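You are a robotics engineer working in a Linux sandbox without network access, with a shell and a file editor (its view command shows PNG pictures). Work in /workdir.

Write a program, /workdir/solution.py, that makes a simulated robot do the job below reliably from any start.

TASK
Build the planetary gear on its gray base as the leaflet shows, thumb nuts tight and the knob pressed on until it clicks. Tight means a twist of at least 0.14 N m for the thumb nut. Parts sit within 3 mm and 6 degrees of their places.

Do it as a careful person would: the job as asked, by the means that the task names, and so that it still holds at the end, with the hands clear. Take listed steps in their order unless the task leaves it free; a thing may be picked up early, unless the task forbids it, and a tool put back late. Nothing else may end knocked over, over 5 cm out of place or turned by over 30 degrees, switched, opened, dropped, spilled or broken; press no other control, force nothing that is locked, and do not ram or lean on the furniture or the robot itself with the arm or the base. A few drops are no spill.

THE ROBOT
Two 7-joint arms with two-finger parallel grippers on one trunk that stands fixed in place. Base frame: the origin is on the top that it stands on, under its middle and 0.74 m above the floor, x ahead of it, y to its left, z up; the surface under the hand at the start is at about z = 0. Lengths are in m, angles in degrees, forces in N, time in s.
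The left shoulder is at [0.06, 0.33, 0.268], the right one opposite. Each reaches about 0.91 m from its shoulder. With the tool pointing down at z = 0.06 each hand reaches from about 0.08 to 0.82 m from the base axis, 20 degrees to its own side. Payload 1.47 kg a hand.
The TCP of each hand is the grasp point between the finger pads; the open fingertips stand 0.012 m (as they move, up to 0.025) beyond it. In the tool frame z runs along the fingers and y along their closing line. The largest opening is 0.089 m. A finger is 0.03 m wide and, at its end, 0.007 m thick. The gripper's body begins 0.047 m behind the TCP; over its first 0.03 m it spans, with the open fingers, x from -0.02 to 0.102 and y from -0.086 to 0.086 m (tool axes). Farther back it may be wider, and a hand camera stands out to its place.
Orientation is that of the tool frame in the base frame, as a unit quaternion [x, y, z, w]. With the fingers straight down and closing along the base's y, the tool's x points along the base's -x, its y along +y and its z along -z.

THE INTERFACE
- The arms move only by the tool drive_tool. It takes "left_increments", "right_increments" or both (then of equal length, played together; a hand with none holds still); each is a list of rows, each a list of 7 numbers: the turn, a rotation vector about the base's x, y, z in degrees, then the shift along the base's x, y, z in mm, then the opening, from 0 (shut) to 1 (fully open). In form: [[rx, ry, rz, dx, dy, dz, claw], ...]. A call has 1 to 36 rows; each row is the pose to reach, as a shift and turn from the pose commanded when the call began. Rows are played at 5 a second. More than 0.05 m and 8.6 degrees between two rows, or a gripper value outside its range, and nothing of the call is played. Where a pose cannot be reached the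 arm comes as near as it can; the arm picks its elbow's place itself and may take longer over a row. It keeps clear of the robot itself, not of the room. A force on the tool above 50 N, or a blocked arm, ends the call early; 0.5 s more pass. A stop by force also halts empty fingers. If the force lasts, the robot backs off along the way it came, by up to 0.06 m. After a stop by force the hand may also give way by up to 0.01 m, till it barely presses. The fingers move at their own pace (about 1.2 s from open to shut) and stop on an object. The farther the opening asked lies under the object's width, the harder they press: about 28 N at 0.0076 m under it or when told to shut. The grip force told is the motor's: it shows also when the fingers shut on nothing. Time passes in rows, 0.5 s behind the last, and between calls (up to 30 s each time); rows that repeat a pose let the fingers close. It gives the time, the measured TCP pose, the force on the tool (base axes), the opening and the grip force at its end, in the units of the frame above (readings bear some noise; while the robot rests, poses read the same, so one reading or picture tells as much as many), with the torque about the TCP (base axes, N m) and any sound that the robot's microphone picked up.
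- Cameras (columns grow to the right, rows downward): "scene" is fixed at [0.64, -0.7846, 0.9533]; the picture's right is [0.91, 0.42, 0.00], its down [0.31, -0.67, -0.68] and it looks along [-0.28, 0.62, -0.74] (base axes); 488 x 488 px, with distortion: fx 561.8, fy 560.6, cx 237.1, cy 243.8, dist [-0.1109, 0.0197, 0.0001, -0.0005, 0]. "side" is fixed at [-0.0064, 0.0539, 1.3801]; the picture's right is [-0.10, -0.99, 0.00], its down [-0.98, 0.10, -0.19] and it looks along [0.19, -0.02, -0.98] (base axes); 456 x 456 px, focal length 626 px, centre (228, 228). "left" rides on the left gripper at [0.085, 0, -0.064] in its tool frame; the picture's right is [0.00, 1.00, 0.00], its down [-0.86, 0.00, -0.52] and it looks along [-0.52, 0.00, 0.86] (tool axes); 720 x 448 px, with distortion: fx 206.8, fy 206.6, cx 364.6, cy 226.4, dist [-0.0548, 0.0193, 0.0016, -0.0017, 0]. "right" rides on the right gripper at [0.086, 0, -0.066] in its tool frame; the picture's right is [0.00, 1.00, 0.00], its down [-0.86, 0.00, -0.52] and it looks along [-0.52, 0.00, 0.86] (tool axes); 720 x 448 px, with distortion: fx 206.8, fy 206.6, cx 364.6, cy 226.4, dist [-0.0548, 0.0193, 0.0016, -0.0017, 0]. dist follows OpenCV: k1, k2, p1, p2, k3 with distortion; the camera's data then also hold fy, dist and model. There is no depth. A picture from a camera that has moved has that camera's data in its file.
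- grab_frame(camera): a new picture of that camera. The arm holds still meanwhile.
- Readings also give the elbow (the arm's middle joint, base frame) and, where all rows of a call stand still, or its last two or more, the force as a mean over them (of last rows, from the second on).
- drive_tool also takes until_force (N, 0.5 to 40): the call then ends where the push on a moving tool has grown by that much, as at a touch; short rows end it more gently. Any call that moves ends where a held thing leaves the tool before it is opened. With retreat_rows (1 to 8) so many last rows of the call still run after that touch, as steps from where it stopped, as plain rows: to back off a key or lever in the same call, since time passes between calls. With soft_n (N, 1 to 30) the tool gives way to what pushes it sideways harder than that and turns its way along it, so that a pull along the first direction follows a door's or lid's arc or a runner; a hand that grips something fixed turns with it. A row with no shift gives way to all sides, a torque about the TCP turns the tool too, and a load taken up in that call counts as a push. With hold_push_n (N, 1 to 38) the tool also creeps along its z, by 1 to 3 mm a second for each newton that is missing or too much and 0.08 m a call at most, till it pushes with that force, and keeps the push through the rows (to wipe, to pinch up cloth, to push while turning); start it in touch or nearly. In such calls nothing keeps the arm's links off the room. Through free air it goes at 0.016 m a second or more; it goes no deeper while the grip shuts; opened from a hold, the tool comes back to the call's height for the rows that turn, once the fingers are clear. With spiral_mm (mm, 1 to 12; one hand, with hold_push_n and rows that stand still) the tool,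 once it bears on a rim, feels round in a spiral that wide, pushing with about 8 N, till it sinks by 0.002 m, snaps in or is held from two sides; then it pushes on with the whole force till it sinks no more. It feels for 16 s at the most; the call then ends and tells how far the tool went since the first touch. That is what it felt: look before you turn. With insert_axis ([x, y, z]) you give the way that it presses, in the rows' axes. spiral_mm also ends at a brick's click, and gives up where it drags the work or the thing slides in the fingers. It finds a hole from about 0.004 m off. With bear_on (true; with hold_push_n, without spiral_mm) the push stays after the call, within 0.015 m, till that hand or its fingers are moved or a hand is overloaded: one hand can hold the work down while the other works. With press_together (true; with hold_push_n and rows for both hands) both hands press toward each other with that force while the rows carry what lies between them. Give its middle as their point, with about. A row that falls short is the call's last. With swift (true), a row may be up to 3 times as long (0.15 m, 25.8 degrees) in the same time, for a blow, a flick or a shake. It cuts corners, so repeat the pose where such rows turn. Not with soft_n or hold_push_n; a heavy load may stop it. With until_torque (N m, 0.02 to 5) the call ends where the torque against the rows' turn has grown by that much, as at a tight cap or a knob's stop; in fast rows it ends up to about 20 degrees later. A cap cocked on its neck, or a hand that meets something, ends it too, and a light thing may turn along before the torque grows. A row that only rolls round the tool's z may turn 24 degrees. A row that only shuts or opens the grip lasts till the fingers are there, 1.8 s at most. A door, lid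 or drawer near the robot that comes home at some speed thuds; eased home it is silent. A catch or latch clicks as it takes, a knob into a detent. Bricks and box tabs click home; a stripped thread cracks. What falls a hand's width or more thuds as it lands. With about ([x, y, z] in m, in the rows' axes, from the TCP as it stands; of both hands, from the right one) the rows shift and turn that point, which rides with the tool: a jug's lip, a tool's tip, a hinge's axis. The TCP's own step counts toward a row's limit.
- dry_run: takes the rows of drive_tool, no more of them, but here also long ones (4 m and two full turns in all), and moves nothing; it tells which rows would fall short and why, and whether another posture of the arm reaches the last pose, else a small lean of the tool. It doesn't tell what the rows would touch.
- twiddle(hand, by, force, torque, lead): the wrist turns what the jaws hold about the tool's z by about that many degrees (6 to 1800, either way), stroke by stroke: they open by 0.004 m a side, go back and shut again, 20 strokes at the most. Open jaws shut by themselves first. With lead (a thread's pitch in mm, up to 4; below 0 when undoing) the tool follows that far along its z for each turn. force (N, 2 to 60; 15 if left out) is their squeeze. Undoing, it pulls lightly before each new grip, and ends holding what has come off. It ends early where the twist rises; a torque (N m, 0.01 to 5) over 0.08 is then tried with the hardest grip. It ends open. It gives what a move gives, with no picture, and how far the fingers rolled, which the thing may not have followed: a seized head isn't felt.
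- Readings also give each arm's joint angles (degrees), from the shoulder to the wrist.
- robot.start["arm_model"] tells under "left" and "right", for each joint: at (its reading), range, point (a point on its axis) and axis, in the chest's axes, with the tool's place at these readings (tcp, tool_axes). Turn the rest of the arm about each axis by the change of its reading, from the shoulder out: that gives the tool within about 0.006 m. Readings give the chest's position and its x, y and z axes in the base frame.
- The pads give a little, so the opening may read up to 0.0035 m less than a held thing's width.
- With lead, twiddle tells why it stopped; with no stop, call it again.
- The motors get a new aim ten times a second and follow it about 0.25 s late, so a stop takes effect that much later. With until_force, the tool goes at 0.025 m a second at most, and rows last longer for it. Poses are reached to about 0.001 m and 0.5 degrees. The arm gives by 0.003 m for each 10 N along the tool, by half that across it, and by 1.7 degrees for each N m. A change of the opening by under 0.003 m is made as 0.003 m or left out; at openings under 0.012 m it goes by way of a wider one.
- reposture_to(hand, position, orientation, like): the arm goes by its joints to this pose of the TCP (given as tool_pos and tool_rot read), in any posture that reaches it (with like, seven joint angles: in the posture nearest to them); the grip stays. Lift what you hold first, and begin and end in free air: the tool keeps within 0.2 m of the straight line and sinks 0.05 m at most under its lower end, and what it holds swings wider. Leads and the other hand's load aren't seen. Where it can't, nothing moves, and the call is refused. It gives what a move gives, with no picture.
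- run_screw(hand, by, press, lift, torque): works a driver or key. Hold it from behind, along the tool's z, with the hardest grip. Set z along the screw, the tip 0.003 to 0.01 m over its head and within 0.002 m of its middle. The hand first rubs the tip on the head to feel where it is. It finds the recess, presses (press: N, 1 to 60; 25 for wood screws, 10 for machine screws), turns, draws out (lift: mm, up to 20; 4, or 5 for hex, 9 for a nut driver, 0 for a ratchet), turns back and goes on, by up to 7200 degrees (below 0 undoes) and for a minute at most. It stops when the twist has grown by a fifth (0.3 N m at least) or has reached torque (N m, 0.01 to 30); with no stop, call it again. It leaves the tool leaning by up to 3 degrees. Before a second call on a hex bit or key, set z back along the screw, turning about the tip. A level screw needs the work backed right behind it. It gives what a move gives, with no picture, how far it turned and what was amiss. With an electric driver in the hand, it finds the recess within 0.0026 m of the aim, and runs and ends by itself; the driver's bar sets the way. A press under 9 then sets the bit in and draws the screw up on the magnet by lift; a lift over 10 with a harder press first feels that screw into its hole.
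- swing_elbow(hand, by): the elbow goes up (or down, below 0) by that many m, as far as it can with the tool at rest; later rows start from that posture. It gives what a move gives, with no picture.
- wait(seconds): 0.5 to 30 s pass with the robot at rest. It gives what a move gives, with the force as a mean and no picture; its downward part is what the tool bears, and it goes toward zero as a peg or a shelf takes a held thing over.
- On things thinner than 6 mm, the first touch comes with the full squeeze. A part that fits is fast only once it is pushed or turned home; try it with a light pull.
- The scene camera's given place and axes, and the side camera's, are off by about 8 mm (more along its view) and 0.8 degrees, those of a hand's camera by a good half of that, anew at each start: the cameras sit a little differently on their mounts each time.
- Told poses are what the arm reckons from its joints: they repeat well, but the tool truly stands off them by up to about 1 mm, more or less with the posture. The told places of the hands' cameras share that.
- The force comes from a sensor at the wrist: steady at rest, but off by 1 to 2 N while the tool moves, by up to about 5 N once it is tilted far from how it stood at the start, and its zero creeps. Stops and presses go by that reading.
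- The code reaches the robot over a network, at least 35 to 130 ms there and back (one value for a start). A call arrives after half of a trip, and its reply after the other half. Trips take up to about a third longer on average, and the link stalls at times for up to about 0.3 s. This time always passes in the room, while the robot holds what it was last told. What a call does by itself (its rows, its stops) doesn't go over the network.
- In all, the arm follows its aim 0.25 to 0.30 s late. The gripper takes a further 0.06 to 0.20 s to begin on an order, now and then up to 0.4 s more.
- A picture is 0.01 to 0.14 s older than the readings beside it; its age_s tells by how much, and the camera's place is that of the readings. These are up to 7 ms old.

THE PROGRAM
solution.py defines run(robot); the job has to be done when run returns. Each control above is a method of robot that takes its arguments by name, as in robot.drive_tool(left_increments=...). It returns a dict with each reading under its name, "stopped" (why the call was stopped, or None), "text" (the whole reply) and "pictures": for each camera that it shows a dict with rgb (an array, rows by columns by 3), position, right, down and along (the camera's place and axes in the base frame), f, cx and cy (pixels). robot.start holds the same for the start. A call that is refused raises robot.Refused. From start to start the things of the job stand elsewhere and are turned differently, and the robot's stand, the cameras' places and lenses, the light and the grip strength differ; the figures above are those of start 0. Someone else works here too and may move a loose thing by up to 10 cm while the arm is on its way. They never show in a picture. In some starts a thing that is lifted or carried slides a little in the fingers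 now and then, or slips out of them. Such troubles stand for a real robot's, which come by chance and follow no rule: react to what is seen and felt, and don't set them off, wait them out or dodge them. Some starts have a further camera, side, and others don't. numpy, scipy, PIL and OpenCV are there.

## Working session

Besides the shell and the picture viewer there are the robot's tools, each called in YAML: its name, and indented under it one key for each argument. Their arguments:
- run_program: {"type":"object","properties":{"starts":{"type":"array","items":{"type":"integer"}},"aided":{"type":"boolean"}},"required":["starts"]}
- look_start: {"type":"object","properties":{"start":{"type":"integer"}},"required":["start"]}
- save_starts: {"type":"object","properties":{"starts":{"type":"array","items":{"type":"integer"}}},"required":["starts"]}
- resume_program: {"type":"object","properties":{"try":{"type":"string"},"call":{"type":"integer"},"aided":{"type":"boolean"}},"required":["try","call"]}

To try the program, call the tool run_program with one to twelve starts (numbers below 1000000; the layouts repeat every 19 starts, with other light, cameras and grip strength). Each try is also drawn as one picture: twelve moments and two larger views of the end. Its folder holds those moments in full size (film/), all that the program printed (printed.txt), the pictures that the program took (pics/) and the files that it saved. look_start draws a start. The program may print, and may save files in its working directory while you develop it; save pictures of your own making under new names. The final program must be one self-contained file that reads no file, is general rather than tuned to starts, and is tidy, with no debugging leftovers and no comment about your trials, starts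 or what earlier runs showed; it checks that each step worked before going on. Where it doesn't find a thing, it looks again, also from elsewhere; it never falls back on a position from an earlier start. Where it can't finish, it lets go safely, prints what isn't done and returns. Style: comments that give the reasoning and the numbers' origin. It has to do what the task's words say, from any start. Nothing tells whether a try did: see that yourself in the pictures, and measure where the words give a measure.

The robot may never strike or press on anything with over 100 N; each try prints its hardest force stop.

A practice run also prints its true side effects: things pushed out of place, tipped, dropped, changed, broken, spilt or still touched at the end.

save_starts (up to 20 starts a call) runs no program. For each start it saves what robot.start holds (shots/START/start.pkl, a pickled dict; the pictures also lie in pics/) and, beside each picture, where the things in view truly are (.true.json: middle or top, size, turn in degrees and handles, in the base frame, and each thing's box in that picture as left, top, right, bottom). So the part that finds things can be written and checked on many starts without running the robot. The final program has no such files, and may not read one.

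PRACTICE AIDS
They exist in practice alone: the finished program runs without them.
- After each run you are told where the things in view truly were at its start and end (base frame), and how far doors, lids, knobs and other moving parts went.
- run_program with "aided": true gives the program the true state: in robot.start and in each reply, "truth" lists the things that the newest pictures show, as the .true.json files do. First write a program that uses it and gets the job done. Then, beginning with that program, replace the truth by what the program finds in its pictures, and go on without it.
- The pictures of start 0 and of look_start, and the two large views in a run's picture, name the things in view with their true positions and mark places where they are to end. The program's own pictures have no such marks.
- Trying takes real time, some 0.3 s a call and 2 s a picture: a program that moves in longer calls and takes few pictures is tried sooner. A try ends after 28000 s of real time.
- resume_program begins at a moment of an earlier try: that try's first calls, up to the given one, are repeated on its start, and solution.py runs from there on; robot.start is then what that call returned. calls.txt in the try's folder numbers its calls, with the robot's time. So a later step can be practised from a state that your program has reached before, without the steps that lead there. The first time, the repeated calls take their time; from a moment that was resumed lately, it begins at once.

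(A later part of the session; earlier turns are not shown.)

```bash
cd /workdir && cat src/g_cell.py
```

```text
# ---------------------------------------------------------------------------------------------
# Getting about the table
# ---------------------------------------------------------------------------------------------

class Cell:
    """Both arms, the room round them and what is known to stand on the table."""

    def __init__(self, robot):
        self.robot = robot
        self.arms = self.left, self.right = Arm(robot, "left"), Arm(robot, "right")
        self.base = None        # (x, y) of the base's middle
        self.base_in_doubt = False
        self.things = []        # what stands loose on the table
        self.missed = []        # what no longer stands where it stood
        self.seated = []        # the parts built in, in the base's frame
        self.racked = [0, 1, 2]     # which of the rack's holes still have a pin

    def clearance(self, pos, rot, gap, but=None, loose=True):
        """How near the hand comes to anything when it is lowered to this pose."""
        balls = hand_balls(gap)
        p, r = pos + rot.apply(balls[:, :3]), balls[:, 3]
        # Seen from the base's middle, the leaflets stand 0.26 m ahead and lean back by 30 degrees.
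        # This kit's is 0.43 m wide, the other kit's begins 0.52 m to the right; the wall runs 0.5 m to the left.
        ahead, left = (p[:, :2] - self.base).T
        beside = np.minimum(np.abs(left) - 0.215, left + 0.52)
        leaflets = np.maximum((0.26 - ahead) * 0.866 + p[:, 2] * 0.5, beside) - r
        # Upright things as (x, y, radius, top): the table, the arms' columns and the mast with its clamp.
        posts = [(0, 0, 9, 0), *[(*arm.shoulder[:2], 0.07, 0.4) for arm in self.arms], (0, 0, 0.04, 2), (0.02, 0, 0.055, 0.11)]
        if loose:
            posts += [post for thing in self.things + self.built(self.left) if thing is not but for post in thing.posts()]
        x, y, radius, top = np.transpose(posts)[..., None]
        # Heights are known best, so room above a thing counts eightfold; the leaflets' place is
        # known to 40 mm only, so the distance from them counts for a sixth.
        room = np.maximum(np.hypot(p[:, 0] - x, p[:, 1] - y) - radius - r, 8 * (p[:, 2] - top - r))
        return float(min(room.min(), (0.5 - left - r).min(), leaflets.min() / 6))

    def built(self, arm):
        """The base with its studs and all that is built on it, where this arm reckons them to be."""
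        studs = [Thing(STUD, at(xy, BASE_TOP), spin(0)) for xy in STUDS]
        return [arm.base] + [thing.out_of(arm.base.pos, arm.base.rot) for thing in studs + self.seated]

    def way_is_free(self, arm, pos, rot):
        """Whether hand and elbow, on their arc round the shoulder, stay clear of leaflets and wall."""
        def state(p, r):
            b = arm.bearing(p)
            return np.array([arm.distance(p), b, p[2], (bearing_of(r.apply([0, 1, 0])) - 90 - b) % 360])

        way = [(at(arm.shoulder[:2] + polar(d, b), z), tool(b + turn))
               for d, b, z, turn in np.linspace(state(arm.aim, arm.aim_rot), state(pos, rot), 16)]
        room = [self.clearance(p, r, arm.aim_gap, loose=False) for p, r in way]
        bent = [arm.posture(p, tool(arm.bearing(p) + 180)) is None for p, _ in way]
        return min(room) >= min(7 * MM, room[0], room[-1]) - MM and any(bent) <= (bent[0] or bent[-1])

    def go(self, arm, pos, rot):
        """Takes a hand to a pose above all loose things. Gives whether it got there."""
        other = self.right if arm is self.left else self.left
        if not other.parked:
            self.park(other)
        return self.swing(arm, pos, rot)

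    def swing(self, arm, pos, rot):
        def drawn_in(p, r):
            inner = arm.within_reach(np.minimum(p, at(self.base + [0.1, 0.25], 1.0)), 0.33)
            return inner, spin(arm.bearing(inner) - arm.bearing(p)) * r

        arm.rise(min(TRAVEL_Z, pos[2]))
        if arm.posture(pos, rot) is None:
            return False
        stops = [(pos, rot)]
        if self.base is not None and not self.way_is_free(arm, pos, rot):
            stops = [drawn_in(arm.aim, arm.aim_rot), drawn_in(pos, rot)] + stops
        return [arm.travel(*stop) for stop in stops][-1]

    def park(self, arm):
        """Puts a hand high and to its own side, out of the other's way."""
        if self.base is None:
            y = 0.36 if arm is self.left else -0.42
        else:
            y = max(0.36, self.base[1] + 0.34) if arm is self.left else min(-0.42, self.base[1] - 0.7)
        pos = arm.within_reach(np.array([0.27, y, 0.38]))
        arm.parked = self.swing(arm, pos, tool(arm.bearing(pos) - 25 * arm.sign))

    def hover(self, arm, xy, z, yaw):
        """Goes as near to an upright pose as the arm allows, and takes a picture there."""
        pos = arm.within_reach(at(xy, z))
        for change in (0, 15, -30):     # the wrist has a blind sector of 14 degrees
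            rot = tool(yaw + change)
            if (self.base is None or self.clearance(pos, rot, arm.aim_gap, loose=False) > 0) and self.go(arm, pos, rot):
                return arm.view()
        return None

    def find_base(self):
        """Finds the base: in the first pictures, else from above the table."""
        best = max(find_square(View(self.robot.start["pictures"][arm.side], arm.mount)) for arm in self.arms)
        for arm, x, y in ((self.left, 0.36, 0.15), (self.left, 0.36, 0.34), (self.right, 0.36, -0.1),
                          (self.left, 0.48, 0.15), (self.right, 0.36, -0.35)):
            if best[0] > 0.85:
                break
            view = self.hover(arm, (x, y), 0.3, 0)
            best = max(best, find_square(view)) if view else best
        if best[0] < 0.7:
            raise Stuck("the base was not found")
        self.base = np.array(best[1:3])
        self.left.wall = self.base[1] + 0.49
        return best[1:]

    def calibrate(self, arm, guess):
        """Calibrates one hand's camera on the base. Gives whether it worked."""
        views = []
        for quarter in range(4):
            yaw = arm.bearing(self.base) + 45 + 90 * quarter
            # Two heights tell a tilted camera from a shifted one. At the lower one the open
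            # fingers are still 19 mm above the tallest loose part, the sun.
            for out, z in ((0.04, 0.15), (CAMERA_OUT, 0.095))[::1 if quarter % 2 == 0 else -1]:
                views.append(self.hover(arm, self.base + polar(out, yaw), z, yaw))
        views = [view for view in views if view]
        for depth in (0, -15 * MM, 15 * MM) if len(views) >= 4 else ():
            mount, base, met = calibrate(views, guess, depth)
            if met > 0.5:
                arm.mount, arm.base = mount, Thing(BASE, at(base, 0.0), spin(base[2]))
                return True
        return False

    def base_stands(self, arm, view):
        """Whether a picture shows the base where it was. One picture tells its place to about 1 mm."""
        seen = arm.base.moved().fit([view], ON_A_LEVEL, (5, 3, 1.5, 1.2))
        off = np.linalg.norm(seen.pos - arm.base.pos) + STUD_CIRCLE * (seen.rot * arm.base.rot.inv()).magnitude()
        self.based = off, seen.merit
        return seen.merit > 0.25 and off < 1.8 * MM

    def follow_base(self):
        """Measures the base's place anew; it stands loose, and the twist on a nut can shift it."""
        arm, views = self.look_round(self.base)
        was = arm.base
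        now = was.moved().fit(views, ON_A_LEVEL, (8, 5, 3, 1.5, 1.2))
        if now.merit < 0.3 and views:
            _, x, y, yaw = max(map(find_square, views))
            now = Thing(BASE, (x, y, 0), spin(was.yaw + wrap(yaw - was.yaw, 90))).fit(views, ON_A_LEVEL, (8, 5, 3, 1.5, 1.2))
        if now.merit < 0.3:
            raise Stuck("the base is no longer to be seen")
        for arm in self.arms:
            arm.base = Thing(BASE, arm.base.pos + now.pos - was.pos, spin(arm.base.yaw + now.yaw - was.yaw))
        self.base, self.base_in_doubt = self.left.base.pos[:2], False

    def on_table(self, places):
        """Which places lie beside the base and short of the table's far end."""
        local = self.left.base.rot.inv().apply(places - self.left.base.pos)
        return (np.abs(local[:, :2]).max(1) > BASE_HALF) & (places[:, 0] < self.base[0] + 0.42)

    def note(self, view, kinds):
        """Brings the list of loose things up to date with a picture."""
        def slant(thing):
            return np.linalg.norm((thing.pos - view.place)[:2]) / view.place[2]

        old = [thing for thing in self.things if thing.shape in kinds and thing.stands and slant(thing) < STEEPEST]
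        found = [thing for shape in kinds for thing in candidates(view, shape, spins(shape), 0.0, self.on_table)]
        # The rack's outline is the same either way round; its holes tell which way it lies.
        found += [Thing(RACK, thing.pos, spin(180) * thing.rot) for thing in found if thing.shape is RACK]
        for thing in found:
            thing.fit([view], ON_A_LEVEL, (6, 4, 1.5, 1.2) if thing.shape is RACK else (3, 2, 1.5, 1.2))
        anew = [Thing(thing.shape, thing.pos, thing.rot).fit([view], ON_A_LEVEL, (5, 3, 1.5, 1.2)) for thing in old]
        found = [thing for thing in found + anew if thing.merit > LEAST_MERIT[thing.shape] and thing.edges(view)[3] > 0.45]
        for thing in found:     # a slanting or partial sight is less sure
            thing.rank = thing.merit - LEAST_MERIT[thing.shape] - 0.2 * slant(thing) - 0.3 * (1 - thing.edges(view)[3])
        # What is in plain view goes by this picture alone, unless it shows faintly, as in the hand's shadow.
        gone = [thing for thing, now in zip(old, anew) if slant(thing) < 0.7 and thing.edges(view)[3] > 0.9
                and not FAINT < now.merit / LEAST_MERIT[thing.shape] <= 1]
        kept = [thing for thing in self.things if thing.hole is None and thing not in gone]
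        # Of all that claim one spot, the best seen is believed.
        self.things = []
        for thing in sorted(found + kept, key=lambda thing: -thing.rank):
            if not any(overlap(thing, other) for other in self.things):
                self.things.append(thing)
        self.missed += [thing for thing in gone if not any(overlap(thing, other) for other in self.things)]
        for rack in [thing for thing in self.things if thing.shape is RACK][:1]:
            self.things += self.pins(rack)

    def pins(self, rack):
        pins = [Thing(PIN, rack.pos + rack.rot.apply(RACK_PINS[hole]), rack.rot, [rack]) for hole in self.racked]
        for pin, hole in zip(pins, self.racked):
            pin.hole, pin.rank = hole, 0.0
        return pins

    def spots(self, shift=0.0):
        """Places that cover the table round the base, each with the arm that looks there."""
        places = [(x + shift, self.base[1] + y + shift) for k, y in enumerate((-0.41, -0.19, 0.03, 0.25))
                  for x in (0.185, 0.345, 0.5)[::-1 if k % 2 else 1]]
        return sorted(places, key=lambda xy: self.looker(xy) is self.left)

    def looker(self, xy):
        return self.left if self.left.distance(xy) < 0.62 and xy[1] > -0.15 else self.right

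    def survey(self, shift=0.0):
        for xy in self.spots(shift):
            view = self.hover(self.looker(xy), xy, 0.15, 0)
            if view:
                self.note(view, KINDS)

    def look_round(self, xy):
        """Pictures of a place from four sides, and the arm that took them."""
        arm = self.looker(xy)
        views = [self.hover(arm, xy, TRAVEL_Z, arm.bearing(xy) + turn) for turn in (45, 135, 225, 315)]
        return arm, [view for view in views if view]

    def search(self, shape, xy, arm, views, guesses=()):
        """Seeks a part that may lie anyhow near a place. Gives it or None. guesses are further poses to try."""
        def near(places):
            return np.linalg.norm(places[:, :2] - xy, axis=1) < 0.14

        def on_base(places):
            return near(places) & (np.linalg.norm(places[:, :2] - self.base, axis=1) < 0.1)

        known = self.things + self.built(arm)
        any_tilt = (0, 12, 24) if shape in (RING, CARRIER) else np.arange(0, 91 if shape in EITHER_WAY else 181, 22.5)
        on_table = [(0.0, tilt, near) for tilt in RESTS[shape]]
        on_others = [(level, tilt, on_base) for level in (BASE_TOP, 45 * MM) for tilt in any_tilt]
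        found = [Thing(shape, thing.pos, thing.rot, known).fit(views, ANYHOW, (4, 3, 2, 1.5, 1.2)) for thing in guesses]
        for rests in (on_table, on_others):
            rough = [triangulate(thing, view, views) for view in views for level, tilt, allowed in rests
                     for thing in candidates(view, shape, tilted(shape, tilt), level, allowed, 200 if shape is PIN else 6)]
            distinct = []
            for thing in sorted(rough, key=lambda thing: -thing.merit):
                if len(distinct) < 16 and not any(alike(thing, other) for other in distinct) and thing.sunk(known) < 0.3:
                    distinct.append(thing)
            found += [settled(thing, views, known) for thing in distinct]
            best = max(found, key=lambda thing: thing.merit, default=None)
            if best and best.merit > max(LEAST_MERIT[shape] + 0.1, 0.4):
                break
        return best


# Below these scores an outline is taken for chance. Teeth and bare steel show less clearly than the rest.
LEAST_MERIT = {BEARING: 0.37, PIN: 0.2, BUSHING: 0.38, PLANET: 0.32, SUN: 0.32, RING: 0.33, SPACER: 0.5,
               CARRIER: 0.38, NUT: 0.46, KNOB: 0.48, RACK: 0.55}


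FAINT = 0.6     # this share of the least score will do for a part that is expected at a place
# The tilts of its axis at which a part can rest on the table, from its sizes.
RESTS = {BEARING: (0, 90), PIN: (0, 90), BUSHING: (0, 104, 180), PLANET: (0, 90, 143, 180), SUN: (0, 38, 107),
         RING: (0,), SPACER: (0, 90), CARRIER: (0,), NUT: (0, 86, 180), KNOB: (0, 90, 180)}
EITHER_WAY = (BEARING, PIN, SPACER)     # both ends of these are alike


def overlap(one, other):
    a, b = one.posts(), other.posts()
    return (np.linalg.norm(a[:, None, :2] - b[:, :2], axis=2) < 0.7 * (a[:, None, 2] + b[:, 2])).any()


def alike(one, other):
    return np.linalg.norm(one.middle - other.middle) < 4 * MM and one.axis @ other.axis > 0.97


def settled(rough, views, known):
    """Fits a part to the pictures, and marks down a pose that it couldn't keep among the known things."""
    shape, rough.among, reaches = rough.shape, known, (4, 3, 2, 1.5, 1.2)
    fits = [rough.moved().fit(views, ANYHOW, reaches)]
    fits[0].merit -= 0.04 if fits[0].moved(-Z * 5 * MM).sunk(known) > 0 else 0.25     # it has to rest on something
    rest = min(RESTS[shape], key=lambda tilt: abs(tilt - rough.tilt))
    if abs(rest - rough.tilt) < 20 and rough.bottom < 10 * MM:
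        tip = Rotation.from_rotvec(unit(np.cross(Z, rough.axis)) * (rest - rough.tilt), degrees=True)
        lying = Thing(shape, rough.pos, tip * rough.rot, known)
        lying.pos += rough.middle - lying.middle
        lying.pos[2] -= lying.bottom
        fits.append(lying.fit(views, ON_A_LEVEL + [turn(lying.axis, 5)] * (0 < rest < 180), reaches))
    for fit in fits:    # a fit is good to some 2.5 mm in height
        fit.merit -= 2 * fit.moved(Z * 2.5 * MM).sunk(known)
    return max(fits, key=lambda fit: fit.merit)
```

```bash
cd /workdir && cat src/h_job.py
```

```text
# ---------------------------------------------------------------------------------------------
# Taking parts and setting them down
# ---------------------------------------------------------------------------------------------

Handling = namedtuple("Handling", "tip width entry release seat")
# In mm: how high the fingertips hold a part and how wide it is there; then the heights of its
# underside where it first meets the gear, where the fingers let go, and where it belongs.
# Parts are held as deep as the gear leaves room for, so that a slide doesn't lose them at once.
HANDLING = {shape: Handling(*np.array(sizes) * MM) for shape, sizes in {
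    BEARING: (5.5, 22, 18, 13.3, 11.5), PIN: (17, 8, 18, 6, 6), BUSHING: (6, 12, 52, 18, 18),
    PLANET: (13.5, 20, 52, 22, 22), SUN: (32, 8, 24, 12, 12), RING: (7, 17, 34, 27.5, 18),
    SPACER: (3, 14, 57, 35, 18), CARRIER: (8, 26, 76, 44, 44), NUT: (14, 21, 56.3, 56.3, 50),
    KNOB: (13, 29.3, 76, 66, 64)}.items()}
CARRY_Z = 0.16      # TCP height with a part: even the sun, slid to the fingertips, then clears the studs
PAD_ENDS = np.array([[-15 * MM, 0, TIP], [15 * MM, 0, TIP]])
AMPLE = 8 * MM      # more room than this for the hand is no better

# A hand at a part: the part, the tool's pose and opening, and its drawbacks, counted as room lost.
Way = namedtuple("Way", "part pos rot gap cost arm", defaults=[None])
DETOUR = 9 * MM     # the cost of a hold from which the part has to be set down and taken anew


def upright_holds(thing):
    """The ways to hold a part that stands, or is tipped by up to 40 degrees."""
    shape, how = thing.shape, HANDLING[thing.shape]
    if shape is RING:   # by its wall, at a gap: the inner pad then rests evenly on two teeth
        places = [(polar(57.5 * MM, a), a + quarter) for a in np.arange(42) * shape.period for quarter in (-90, 90)]
    else:   # the hand comes straight down, so the pads have to pass a tipped part on both sides
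        up = thing.rot.inv().apply(Z)
        places = [((0, 0), bearing_of(up) + a) for a in range(0, 360, 15)
                  if abs(np.hypot(*up[:2]) * math.sin(math.radians(a))) * (shape.height - how.tip) < 3 * MM]
    # In a tight spot it is held higher up, or near an end of the pads. Beside the arm's own column the
    # hand has to lean; it then holds 4 mm from the pads' lower corner, which keeps that off the table.
    holds = [(0, along, z) for along in (0, -10, 10) for z in {how.tip, max(how.tip, shape.height - 8 * MM)}]
    holds += [(lean, -11 * np.sign(lean), how.tip + 4 * MM * abs(math.sin(math.radians(lean))))
              for lean in (15, -15, 30, -30, 45, -40)]
    for lean, along, z in holds:
        cost = 0.0 if z == how.tip and not along else DETOUR + abs(lean) / 15 * MM
        for xy, yaw in places:
            rot = tool(yaw, lean)
            pos = at(xy, z) - rot.apply([along * MM, 0, TIP])
            yield Way(thing, thing.pos + thing.rot.apply(pos), thing.rot * rot, how.width, cost)


def fallen_holds(thing):
    """The ways to hold a part that lies on its side or its head.

    The hand can lean from -40 to 55 degrees over the table, so one grip can turn a part by a
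    quarter. It is held at 4/5 of its length, which keeps the pads off the table when it is stood up.
    """
    shape, heading, across = thing.shape, bearing_of(thing.axis), 2 * thing.shape.radius
    # Each as: the hand's yaw and lean, the place along the pads (mm) and along the part, width, cost.
    if thing.axis[2] < -0.75:
        holds = [(yaw, lean, 0, 0.8, across, cost) for yaw in range(0, 360, 15) for lean, cost in ((-30, 0), (0, DETOUR))]
    else:
        holds = [(heading, 55, -15, 0.8, across, 0), (heading, 45, -15, 0.8, across, MM)]
        # Where there's no room for that, it is fetched out as it lies: by its sides, or end to end.
        holds += [(heading + half, lean, along, share, across, DETOUR + (abs(along) / 10 + abs(share - 0.5)) * MM)
                  for half in (0, 180) for lean, along in ((0, 0), (0, -10), (0, 10), (25, -11), (-25, 11))
                  for share in (0.2, 0.5, 0.8)]
        if abs(thing.axis[2]) < 0.35:
            length = shape.height + across * abs(thing.axis[2])
            holds += [(heading + quarter, 0, along, 0.5, length, DETOUR + 2 * MM) for quarter in (-90, 90) for along in (0, -10, 10)]
    for yaw, lean, along, share, width, cost in holds:
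        point, rot = thing.pos + thing.axis * share * shape.height, tool(yaw, lean)
        for deep, risk in ((12 * MM, 0), (4 * MM, 2 * MM)):     # how far the pads reach below its axis
            z = max(thing.bottom + 1.2 * MM, point[2] - deep, 1.2 * MM) - rot.apply(PAD_ENDS)[:, 2].min()
            yield Way(thing, at(point - rot.apply([along * MM, 0, TIP]), z), rot, width, cost + risk)


def tool_for(held, pos, rot):
    """The pose of the tool that puts a held part at this pose."""
    turned = rot * held.rot.inv()
    return pos - turned.apply(held.pos), turned


def akin(one, other):
    return (one.arm is other.arm and np.linalg.norm((one.pos - other.pos)[:2]) < 25 * MM
            and (one.rot * other.rot.inv()).magnitude() < math.radians(17))


class Porter(Cell):
    """Takes loose parts, carries them and sets them down."""

    def __init__(self, robot):
        super().__init__(robot)
        self.tried = []     # the ways used in the present step; after a setback others are favoured

    def best(self, ways, but=None):
        """The way that leaves the hand most room for its cost, or None. Among equals the wrist stays mid-range."""
        def cost(way):
            off = wrap(bearing_of(way.rot.apply(Y)) - 90 - way.arm.bearing(way.pos) - 180)
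            return way.cost + abs(off) * 0.015 * MM

        chosen, most = None, -math.inf
        for price, way in sorted(((cost(way), way) for way in ways), key=lambda entry: entry[0]):
            if AMPLE - price <= most:
                break
            # An overlap counts fourfold, but isn't ruled out: the hand goes down by feel.
            room = self.clearance(way.pos, way.rot, way.gap, but)
            merit = min(AMPLE, room, 4 * room) - price - 5 * MM * sum(akin(way, other) for other in self.tried)
            if merit > most and room > -4 * MM and all(way.arm.posture(at(way.pos, z), spin(a) * way.rot) is not None
                                                       for z, a in ((way.pos[2], -5), (CARRY_Z, 5))):
                chosen, most = way, merit
        return chosen

    def ways_to_take(self, thing):
        """The left hand is preferred, as the base is on its side, and so is an opening with 7 mm to spare on each side."""
        ends = [thing]
        if thing.shape in EITHER_WAY and thing.axis[2] < 0.3:
            ends.append(Thing(thing.shape, thing.pos + thing.axis * thing.shape.height, thing.rot * tool(0), thing.among))
        return [way._replace(arm=arm, gap=way.gap + 2 * spare * MM, cost=way.cost + (7 - spare + 4 * (arm is self.right)) * MM)
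                for end in ends for way in (upright_holds if end.axis[2] > 0.75 else fallen_holds)(end)
                for arm in self.arms for spare in (7, 3)]

    def approach(self, thing):
        """Brings a hand over a loose part. Gives the way to take it."""
        ways = self.ways_to_take(thing)
        for _ in range(12):
            way = self.best(ways, thing)
            if way is None:
                break
            if self.go(way.arm, at(way.pos, TRAVEL_Z), way.rot) and way.arm.reaches(way.pos):
                return way
            ways = [other for other in ways if not (akin(other, way) and (other.rot * way.rot.inv()).magnitude() < 0.1)]
            self.tried.append(way)
        self.things.remove(thing)
        self.missed.append(thing)
        raise Setback("no hand can get at it")

    def known(self, shape, near=None):
        """The loose part of a kind that is surest, or the one at a place."""
        things = [thing for thing in self.things if thing.shape is shape]
        if near is not None:
            things = [thing for thing in things if np.linalg.norm((thing.pos - near)[:2]) < 12 * MM]
        return max(things, key=lambda thing: thing.rank, default=None)

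    def look_closely(self, way):
        """Lowers the fingertips to 15 mm above a part and looks at it. Gives it, or None if it isn't there."""
        arm, part = way.arm, way.part
        above = part.posts()[:, 3].max() + 15 * MM - (way.pos + way.rot.apply(PAD_ENDS))[:, 2].min()
        if arm.drive(way.pos + Z * above, way.rot, way.gap, step=0.005, rest=2, until_force=5):
            raise Setback("the hand met something on its way down")
        sign = part if part.hole is None else part.among[0]     # a pin shows faintly, its rack plainly
        seen = sign.moved().fit([arm.view()], ON_A_LEVEL)
        if seen.merit < FAINT * LEAST_MERIT[sign.shape] or np.linalg.norm(seen.middle - sign.middle) > 4 * MM:
            return None
        return part.within(sign.pos, sign.rot).out_of(seen.pos, seen.rot)

    def take(self, thing):
        """Closes a hand on a loose part. Gives the arm that holds it."""
        shape, way = thing.shape, self.approach(thing)
        arm = way.arm
        if thing.stands or thing.hole is not None:
            # Things may have been moved meanwhile, so the part and its neighbours are looked for anew.
            self.note(arm.view(), KINDS)
            thing = self.known(shape, thing.pos)
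            way = thing and self.best([other for other in self.ways_to_take(thing) if akin(other, way)], thing)
            if not way:
                raise Setback("things no longer stand where they were seen")
        self.tried.append(way)
        held, seen = way.part.within(way.pos, way.rot), self.look_closely(way)
        if seen is None and thing.hole is not None:
            raise Setback("the rack is no longer where it was seen")
        self.things.remove(thing)
        if seen is None:
            raise Lost("it is no longer where it was seen", thing.middle)
        pos, rot = tool_for(held, seen.pos, seen.rot)
        arm.steer(pos, rot, step=0.005 if thing.stands else 0.002, until_force=4)
        if np.linalg.norm(arm.pos - pos) > 3.5 * MM:
            raise Lost("the fingers didn't get down beside it", thing.middle)
        arm.drive(gap=0.0)
        if thing.hole is not None:
            self.racked.remove(thing.hole)
        if abs(arm.gap - HANDLING[shape].width) > 2.5 * MM if thing.stands else arm.gap < 4 * MM:
            raise Lost("the fingers didn't close on it", thing.middle)
        # The pads have centred it between them; along them it is where it stood.
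        arm.held = seen.within(arm.pos, arm.rot)
        arm.held.pos[1] = held.pos[1]
        return arm

    def lift(self, arm):
        """By feel at first, as the part may stand in a hole or between others. None weighs over 2 N."""
        if arm.drive(at(arm.aim, min(arm.aim[2] + 20 * MM, CARRY_Z)), step=0.003, rest=0, until_force=9):
            self.let_go(arm)
            self.base_in_doubt = True
            raise Lost("it is held fast", arm.pos)
        arm.rise(CARRY_Z, step=0.02)

    def inspect(self, arm):
        """Looks whether the held part has slid up or down in the fingers, and where it now is. Gives the picture."""
        view, thing = arm.view(), arm.load
        thing.among = self.built(arm)[1:]
        x, y, z = arm.rot.as_matrix().T
        if thing.shape is RING:     # held at its rim, it also turns in the fingers
            freedoms = [shift(x, 2 * MM), shift(y, 0.5 * MM), shift(Z, 2 * MM), turn(Z, 3), turn(x, 1), turn(y, 3)]
        else:
            freedoms = [shift(x, 0.2 * MM), shift(y, 0.2 * MM), shift(Z, 2 * MM), turn(Z, 0.5)]
        depth = thing.shape.height - HANDLING[thing.shape].tip
        same = thing.moved().fit([view], freedoms, (4, 3, 2, 1.5, 1.2) if thing.shape is RING else (2, 1.5, 1.2))
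        slid = max((thing.moved(-Z * s).fit([view], freedoms) for s in np.arange(-8 * MM, depth, 3 * MM)),
                   key=lambda other: other.merit)
        self.seen = same, slid
        # Little of a part shows between the black pads, so a slide is believed only where it is plain.
        if slid.merit > max(same.merit + 0.15, 0.33) and abs(slid.pos[2] - thing.pos[2]) > 3 * MM:
            arm.held = slid.within(arm.pos, arm.rot)
        elif thing.shape is RING:
            arm.held = same.within(arm.pos, arm.rot)
        return view

    def bring(self, arm, pos, rots):
        """Carries the held part to above a place, in the turn that leaves the hand most room. Gives that turn, or None."""
        way = self.best([Way(Thing(arm.held.shape, pos, rot), *tool_for(arm.held, pos, rot), arm.gap + 7 * MM, 0.0, arm)
                         for rot in rots])
        if way is None or not self.go(arm, at(way.pos, CARRY_Z), way.rot):
            return None
        self.tried.append(way)
        return way.part.rot

    def lower(self, arm, pos, rot, **options):
        """Steers the held part to a pose. Gives the reason of a stop, or None."""
        return arm.steer(*tool_for(arm.held, pos, rot), **options)

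    def let_go(self, arm):
        """Opens the fingers a little and draws them up, clear of the part."""
        arm.held = None
        arm.drive(gap=max(arm.gap + 7 * MM, arm.aim_gap))
        arm.rise(arm.aim[2] + 45 * MM, step=0.01)

    def is_handy(self, thing):
        """Whether the left hand could take a part at no cost."""
        return self.best([way for way in self.ways_to_take(thing) if way.cost == 0]) is not None

    def set_down(self, arm):
        """Puts the held part on free table where the left hand can take it well: upright, else on its side. Gives it."""
        held, shape = arm.held, arm.held.shape
        lean = math.degrees(math.atan2(held.axis[0], -held.axis[2]))
        # A squat part that is let go at up to 25 degrees comes to stand by itself.
        upright = -65 < lean < 80
        lean = float(np.clip(lean if upright else lean - math.copysign(90, lean), -40, 55))
        if abs(held.axis[1]) > 0.5:     # held end to end, it can't be stood up
            upright, lean = False, 0.0
        rots = [tool(yaw, lean) * held.rot for yaw in range(0, 360, 30)]
        z = max(shape.depth(rots[0]), MM - tool(0, lean).apply(PAD_ENDS - held.pos)[:, 2].min())
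        posts = np.concatenate([thing.posts() for thing in self.things + self.built(arm)])
        # The other kit begins 0.45 m to the right of the base.
        places = [np.array([x, y]) for x in np.arange(0.2, 0.5, 0.02)
                  for y in np.arange(max(-0.14, self.base[1] - 0.34), self.base[1] + 0.3, 0.02)]
        room = [(np.linalg.norm(posts[:, :2] - xy, axis=1) - posts[:, 2]).min() for xy in places]
        for k in np.argsort(room)[::-1]:
            pos = at(places[k], z)
            if room[k] < shape.radius + 10 * MM:
                break
            if not 0.3 < self.left.distance(pos) < 0.58:
                continue
            if upright:
                handy = rots if self.is_handy(Thing(shape, at(pos, 0.0), spin(0))) else []
            else:
                handy = [rot for rot in rots if self.is_handy(Thing(shape, pos, rot))]
            rot = self.bring(arm, pos, handy)
            if rot is not None:
                self.lower(arm, pos + Z * 30 * MM, rot, step=0.02)
                self.lower(arm, pos - Z * 12 * MM, rot, step=0.002, until_force=2)
                thing = arm.load
                self.let_go(arm)
                return thing
        raise Stuck("there is no free place to set a part down")
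```

```bash
cd /workdir && cat src/i_build.py
```

```text
# ---------------------------------------------------------------------------------------------
# Building
# ---------------------------------------------------------------------------------------------

LEAFLET = [(shape, xy) for shape, places in (
    (BEARING, MIDDLE), (PIN, PIN_HOLES), (BUSHING, PIN_HOLES), (PLANET, PIN_HOLES), (SUN, MIDDLE), (RING, MIDDLE),
    (SPACER, STUDS), (CARRIER, MIDDLE), (NUT, STUDS), (KNOB, MIDDLE)) for xy in places]


def is_fit_to_set_in(held):
    """The long parts leave a leaning hand room above the gear; the others have to be held just as planned."""
    if held.shape in (PIN, SUN):
        return held.axis[2] < -0.5
    planned = np.array([0, 0, TIP + HANDLING[held.shape].tip])
    return held.axis[2] < -0.99 and (np.abs(held.pos - planned)[::2] < 4 * MM).all()


class Builder(Porter):
    """Builds the parts in, one after the other."""

    home = False    # whether the present part was felt to go in: a nut till it was tight, the knob till it clicked

    def phase(self, shape):
        """The turn on the base at which a part's teeth or holes fit, or None for a round part."""
        planets = [thing.yaw for thing in self.seated if thing.shape is PLANET]
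        mean = np.angle(np.exp(15j * np.radians(planets)).sum(), deg=True) / 15
        return {PLANET: mean, SUN: -mean * 15 / 12, RING: mean * 15 / 42, CARRIER: 0.0}.get(shape)

    def seat(self, arm, shape, xy):
        """A part in its place, where this arm reckons that to be."""
        thing = Thing(shape, at(xy, HANDLING[shape].seat), spin(self.phase(shape) or 0)).out_of(arm.base.pos, arm.base.rot)
        thing.among = self.built(arm)
        return thing

    def set_in(self, arm, seat):
        """Lowers the held part onto its place, feeling for it where it catches. Gives whether it went in."""
        def is_in():
            return arm.load.pos[2] < how.release + np.clip((how.entry - how.release) / 3, 1.2 * MM, 3.5 * MM)

        shape, how, place = seat.shape, HANDLING[seat.shape], seat.pos
        keyed = self.phase(shape) is not None
        rot = self.bring(arm, at(place, how.release), [seat.rot * spin(a) for a in np.arange(0, 359, shape.period if keyed else 15)])
        if rot is None:
            return False
        self.lower(arm, at(place, how.entry + 30 * MM), rot, step=0.02)
        if not self.base_stands(arm, self.inspect(arm)):
            self.base_in_doubt = True
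            raise Setback("the base seems to have moved")
        self.lower(arm, at(place, how.entry + 3 * MM), rot, step=0.005, until_force=4)
        x, y = (unit(at(arm.rot.apply(axis), 0.0)) for axis in (X, Y))
        # The spiral finds a single hole. The ring and the carrier have to be right in their turn as well,
        # and the flat bearing tips in the fingers from about 7 N on. These are lifted and tried a little aside.
        push = dict(step=0.002, until_force=4 if shape is NUT else 8)
        if shape in (RING, CARRIER):
            offsets = [(0, 0, 0), (0, 0, 0), (1, 0, 0), (-1, 0, 0), (0, 0, 1), (0, 0, -1), (0, 1, 0), (0, -1, 0),
                       (2, 0, 0), (-2, 0, 0), (0, 0, 2), (0, 0, -2)]
        elif shape is BEARING:
            push = dict(step=0.0005, until_force=2)
            offsets = [(*polar(math.sqrt(k) * 0.5, k * 137.5), 0) for k in range(20)]    # evenly spread, as in a sunflower
        else:
            offsets = [(0, 0, 0), (0, 0, 1), (0, 0, -1)]
        beyond = 6 * MM if shape is NUT else MM if how.release == how.seat else 0
        for k, (along, across, twist) in enumerate(offsets):
            aside = place + (along * x + across * y) * (0.6 if shape is CARRIER else 1.1) * MM
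            turned = spin(keyed * twist * math.degrees(0.6 * MM / shape.radius)) * rot
            if k:
                z = arm.load.pos[2]
                arm.rise(arm.aim[2] + 3 * MM, step=0.003)
                self.lower(arm, at(aside, z + 2 * MM), turned)
            self.lower(arm, at(aside, how.release - beyond), turned, **push)
            if not is_in():
                self.inspect(arm)
            if not is_in() and shape not in (RING, CARRIER, BEARING):
                z = arm.load.pos[2]
                self.base_in_doubt |= not arm.feel(2 + k)
                if arm.load.pos[2] < z - 3 * MM:
                    place = arm.load.pos
                if not is_in():
                    self.inspect(arm)
            if is_in():
                return True
        self.lift(arm)
        return False

    def tighten(self, arm):
        """Runs a nut down its stud till the wrist feels it tight. Gives whether it did.

        The thread's pitch is 1 mm, so it takes about 6 turns. 0.14 N m are asked for; the pads slip
        at little more than 0.2 N m, and the last calls ask less in case the grip is weak.
        """
        how, torques = HANDLING[NUT], [0.22, 0.22, 0.22, 0.19, 0.17, 0.16]
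        way = min(arm.load.pos[2], how.entry) - how.seat
        arm.held, self.base_in_doubt = None, True
        while torques:
            # The hand follows the thread even where the pads slip, so it is given one spare turn at a time.
            reply = self.robot.twiddle(hand=arm.side, by=float(np.clip(way / MM * 360 + 180, 360, 1800)), lead=1,
                                       torque=torques[0] if way > 0 else torques.pop(0), force=15)
            stop = arm.finish(reply, guarded=True)
            arm.aim, arm.aim_rot, arm.aim_gap = arm.pos, arm.rot, arm.gap
            if "torque asked" in str(stop):
                return True
            way -= max(reply["fingers rolled"], 180) / 360 * MM
            arm.drive(at(arm.aim, how.seat + max(way, 0) + how.tip + TIP), tool(arm.yaw))
        return False

    def press(self, arm):
        """Presses the knob on, which takes about 18 N. Gives whether it clicked."""
        for force in (22, 30, 38):
            arm.drive(arm.aim - Z * 10 * MM, step=0.002, until_force=force)
            if "snap" in str(arm.reply.get("heard")):
                return True
        return False

    def tamp(self, arm, seat):
        """Presses on the bearing with the shut fingers, as a picture hardly shows if it lies askew. Gives whether it is down."""
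        down = seat.pos + Z * (seat.shape.height + TIP)
        arm.drive(down + Z * 12 * MM, gap=0.0, step=0.005, until_force=4)
        arm.steer(down - Z * 2 * MM, arm.aim_rot, step=0.001, until_force=6)
        if arm.pos[2] > down[2] + 1.5 * MM:
            arm.feel(2)
            self.base_in_doubt = True
        is_down = arm.pos[2] < down[2] + 1.5 * MM
        self.let_go(arm)
        return is_down

    def on_the_way(self, seat):
        """A part in its place, and at each height above it where it may have caught."""
        how = HANDLING[seat.shape]
        return [seat.moved(Z * z) for z in np.arange(0, how.entry - how.seat + 3 * MM, 3 * MM)]

    def check(self, seat, view):
        """Whether a picture shows the part just let go in its place."""
        freedoms = [shift(Z, 2 * MM), turn(Z, 3), shift(X, 0.1 * MM), shift(Y, 0.1 * MM)]
        rots = spins(PLANET) if seat.shape is PLANET else [seat.rot]
        fits = [Thing(seat.shape, thing.pos, rot, seat.among).fit([view], freedoms) for thing in self.on_the_way(seat) for rot in rots]
        best = max(fits, key=lambda thing: thing.merit + 0.05 * self.sits(thing, seat))
        self.seen = fits[0], best
        return best if self.sits(best, seat) and best.merit > min(FAINT * LEAST_MERIT[seat.shape], 0.2) else None

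    def read_planets(self, arm, view):
        """Measures how the planets are turned, as the sun may have turned them on its way in."""
        built = self.built(arm)
        for planet, where in zip(self.seated, built[-len(self.seated):]):
            if planet.shape is PLANET:
                others = [thing for thing in built if thing is not where]
                seen = max((Thing(PLANET, where.pos, rot, others).fit([view], ON_A_LEVEL) for rot in spins(PLANET)),
                           key=lambda thing: thing.merit)
                if seen.merit > LEAST_MERIT[PLANET]:
                    planet.rot = spin(seen.yaw - arm.base.yaw)

    @staticmethod
    def sits(thing, seat):
        return np.linalg.norm(thing.middle - seat.middle) < 2.5 * MM and thing.axis[2] > math.cos(math.radians(5))

    def recover(self, shape, xy, places):
        """Seeks a missing part near each of the places in turn. Gives it if it sits in its seat, else enters it as loose."""
        for place in places:
            arm, views = self.look_round(place)
            if len(views) < 2:
                continue
            seat = self.seat(arm, shape, xy)
            near = np.linalg.norm(place - seat.pos[:2]) < 0.14
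            thing = self.search(shape, place, arm, views, self.on_the_way(seat) if near else ())
            self.seen = thing, thing
            # It takes more to believe that it is elsewhere after it was felt to go in.
            if thing and thing.merit > max(0.75 * LEAST_MERIT[shape], 0.3) + 0.08 * self.home:
                if shape is BEARING and np.linalg.norm(thing.middle - seat.middle) < 6 * MM:
                    if self.go(arm, at(seat.pos, TRAVEL_Z), arm.aim_rot) and self.tamp(arm, seat):
                        return seat.within(arm.base.pos, arm.base.rot)
                elif self.sits(thing, seat) and (self.home or shape not in (NUT, KNOB)):
                    return thing.within(arm.base.pos, arm.base.rot)
                self.things.append(thing)
                return None
            if self.home:   # it shows too faintly to tell, but nowhere else either
                return seat.within(arm.base.pos, arm.base.rot)
        return None

    def attempt(self, shape, xy, tries):
        """One attempt at a step. Gives the part, in the base's frame, if it is then built in."""
        self.home = False
        if not self.known(shape):
            self.survey(0.03 * (tries % 3 - 1))
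        if not self.known(shape):
            last_seen = [thing.pos[:2] for thing in self.missed[::-1] if thing.shape is shape]
            return self.recover(shape, xy, [*last_seen, self.base, *np.array(self.spots())])
        arm = self.take(self.known(shape))
        seat = self.seat(arm, shape, xy)
        # A nut or the knob that is already on its shaft may cling to it, and is only driven home.
        if shape not in (NUT, KNOB) or np.linalg.norm((arm.load.pos - seat.pos)[:2]) > 3 * MM:
            self.lift(arm)
            if not (is_fit_to_set_in(arm.held) and self.set_in(arm, seat)):
                thing = self.set_down(arm)
                if thing.axis[2] < 0.99:
                    return self.recover(shape, xy, [thing.middle[:2]])
                self.things.append(Thing(shape, at(thing.pos, 0.0), spin(thing.yaw)))
                return None
        seat.rot, hold = spin(arm.load.yaw), arm.aim
        self.home = self.tighten(arm) if shape is NUT else self.press(arm) if shape is KNOB else True
        self.let_go(arm)
        if shape is BEARING:
            self.home = self.tamp(arm, seat)
        view = arm.view()
        thing = self.check(seat, view)
        if not (thing and self.home):
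            raise Lost("it doesn't seem to sit in its place", seat.pos)
        if shape is SUN:
            self.read_planets(arm, view)
        if shape is PLANET and self.seated[-1].shape is PLANET:
            # The sun goes in only if all planets are turned alike; feeling for the pin may have turned this one.
            off = wrap(self.seat(arm, shape, xy).yaw - thing.yaw, PLANET.period)
            if abs(off) > 3:
                arm.drive(hold + Z * MM, step=0.005, until_force=5)
                arm.drive(gap=0.0)
                arm.drive(rot=spin(off) * arm.aim_rot)
                self.let_go(arm)
                thing = self.check(seat, arm.view()) or thing
        return thing.within(arm.base.pos, arm.base.rot)

    def clear_hands(self):
        for arm in self.arms:
            if arm.held:
                self.lift(arm)
                self.things.append(self.set_down(arm))
            elif arm.aim[2] < TRAVEL_Z - MM:
                self.let_go(arm)
                arm.rise(TRAVEL_Z)

    def build_in(self, shape, xy):
        trouble, self.home, self.tried = None, False, []
        for tries in range(12):
            try:
                if trouble:
                    self.clear_hands()
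                if self.base_in_doubt:
                    self.follow_base()
                if isinstance(trouble, Lost):
                    thing = self.recover(shape, xy, [trouble.place])
                else:
                    thing = self.attempt(shape, xy, tries)
                trouble = None
                if thing:
                    self.seated.append(Thing(shape, at(xy, HANDLING[shape].seat), spin(thing.yaw)))
                    return
            except (Setback, self.robot.Refused) as why:
                print(f"The {shape.name}: {why}.")
                trouble = why
        raise Stuck(f"the {shape.name} could not be built in")

    def prepare(self):
        guess = self.find_base()
        for arm in self.arms:
            if not self.calibrate(arm, guess):
                raise Stuck(f"the {arm.side} camera could not be calibrated")
            self.base, guess = self.left.base.pos[:2], (*arm.base.pos[:2], arm.base.yaw)
        self.survey()


def run(robot):
    builder = Builder(robot)
    try:
        builder.prepare()
        for shape, xy in LEAFLET:
            builder.build_in(shape, xy)
        print("The planetary gear is built.")
    except (Stuck, Setback, robot.Refused) as why:
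        print(f"Stopped: {why}. Not done:", ", ".join(shape.name for shape, _ in LEAFLET[len(builder.seated):]))
    try:
        builder.clear_hands()
        for arm in builder.arms:
            builder.park(arm)
    except (Stuck, Setback, robot.Refused) as why:
        print(f"The hands could not be parked: {why}.")
```

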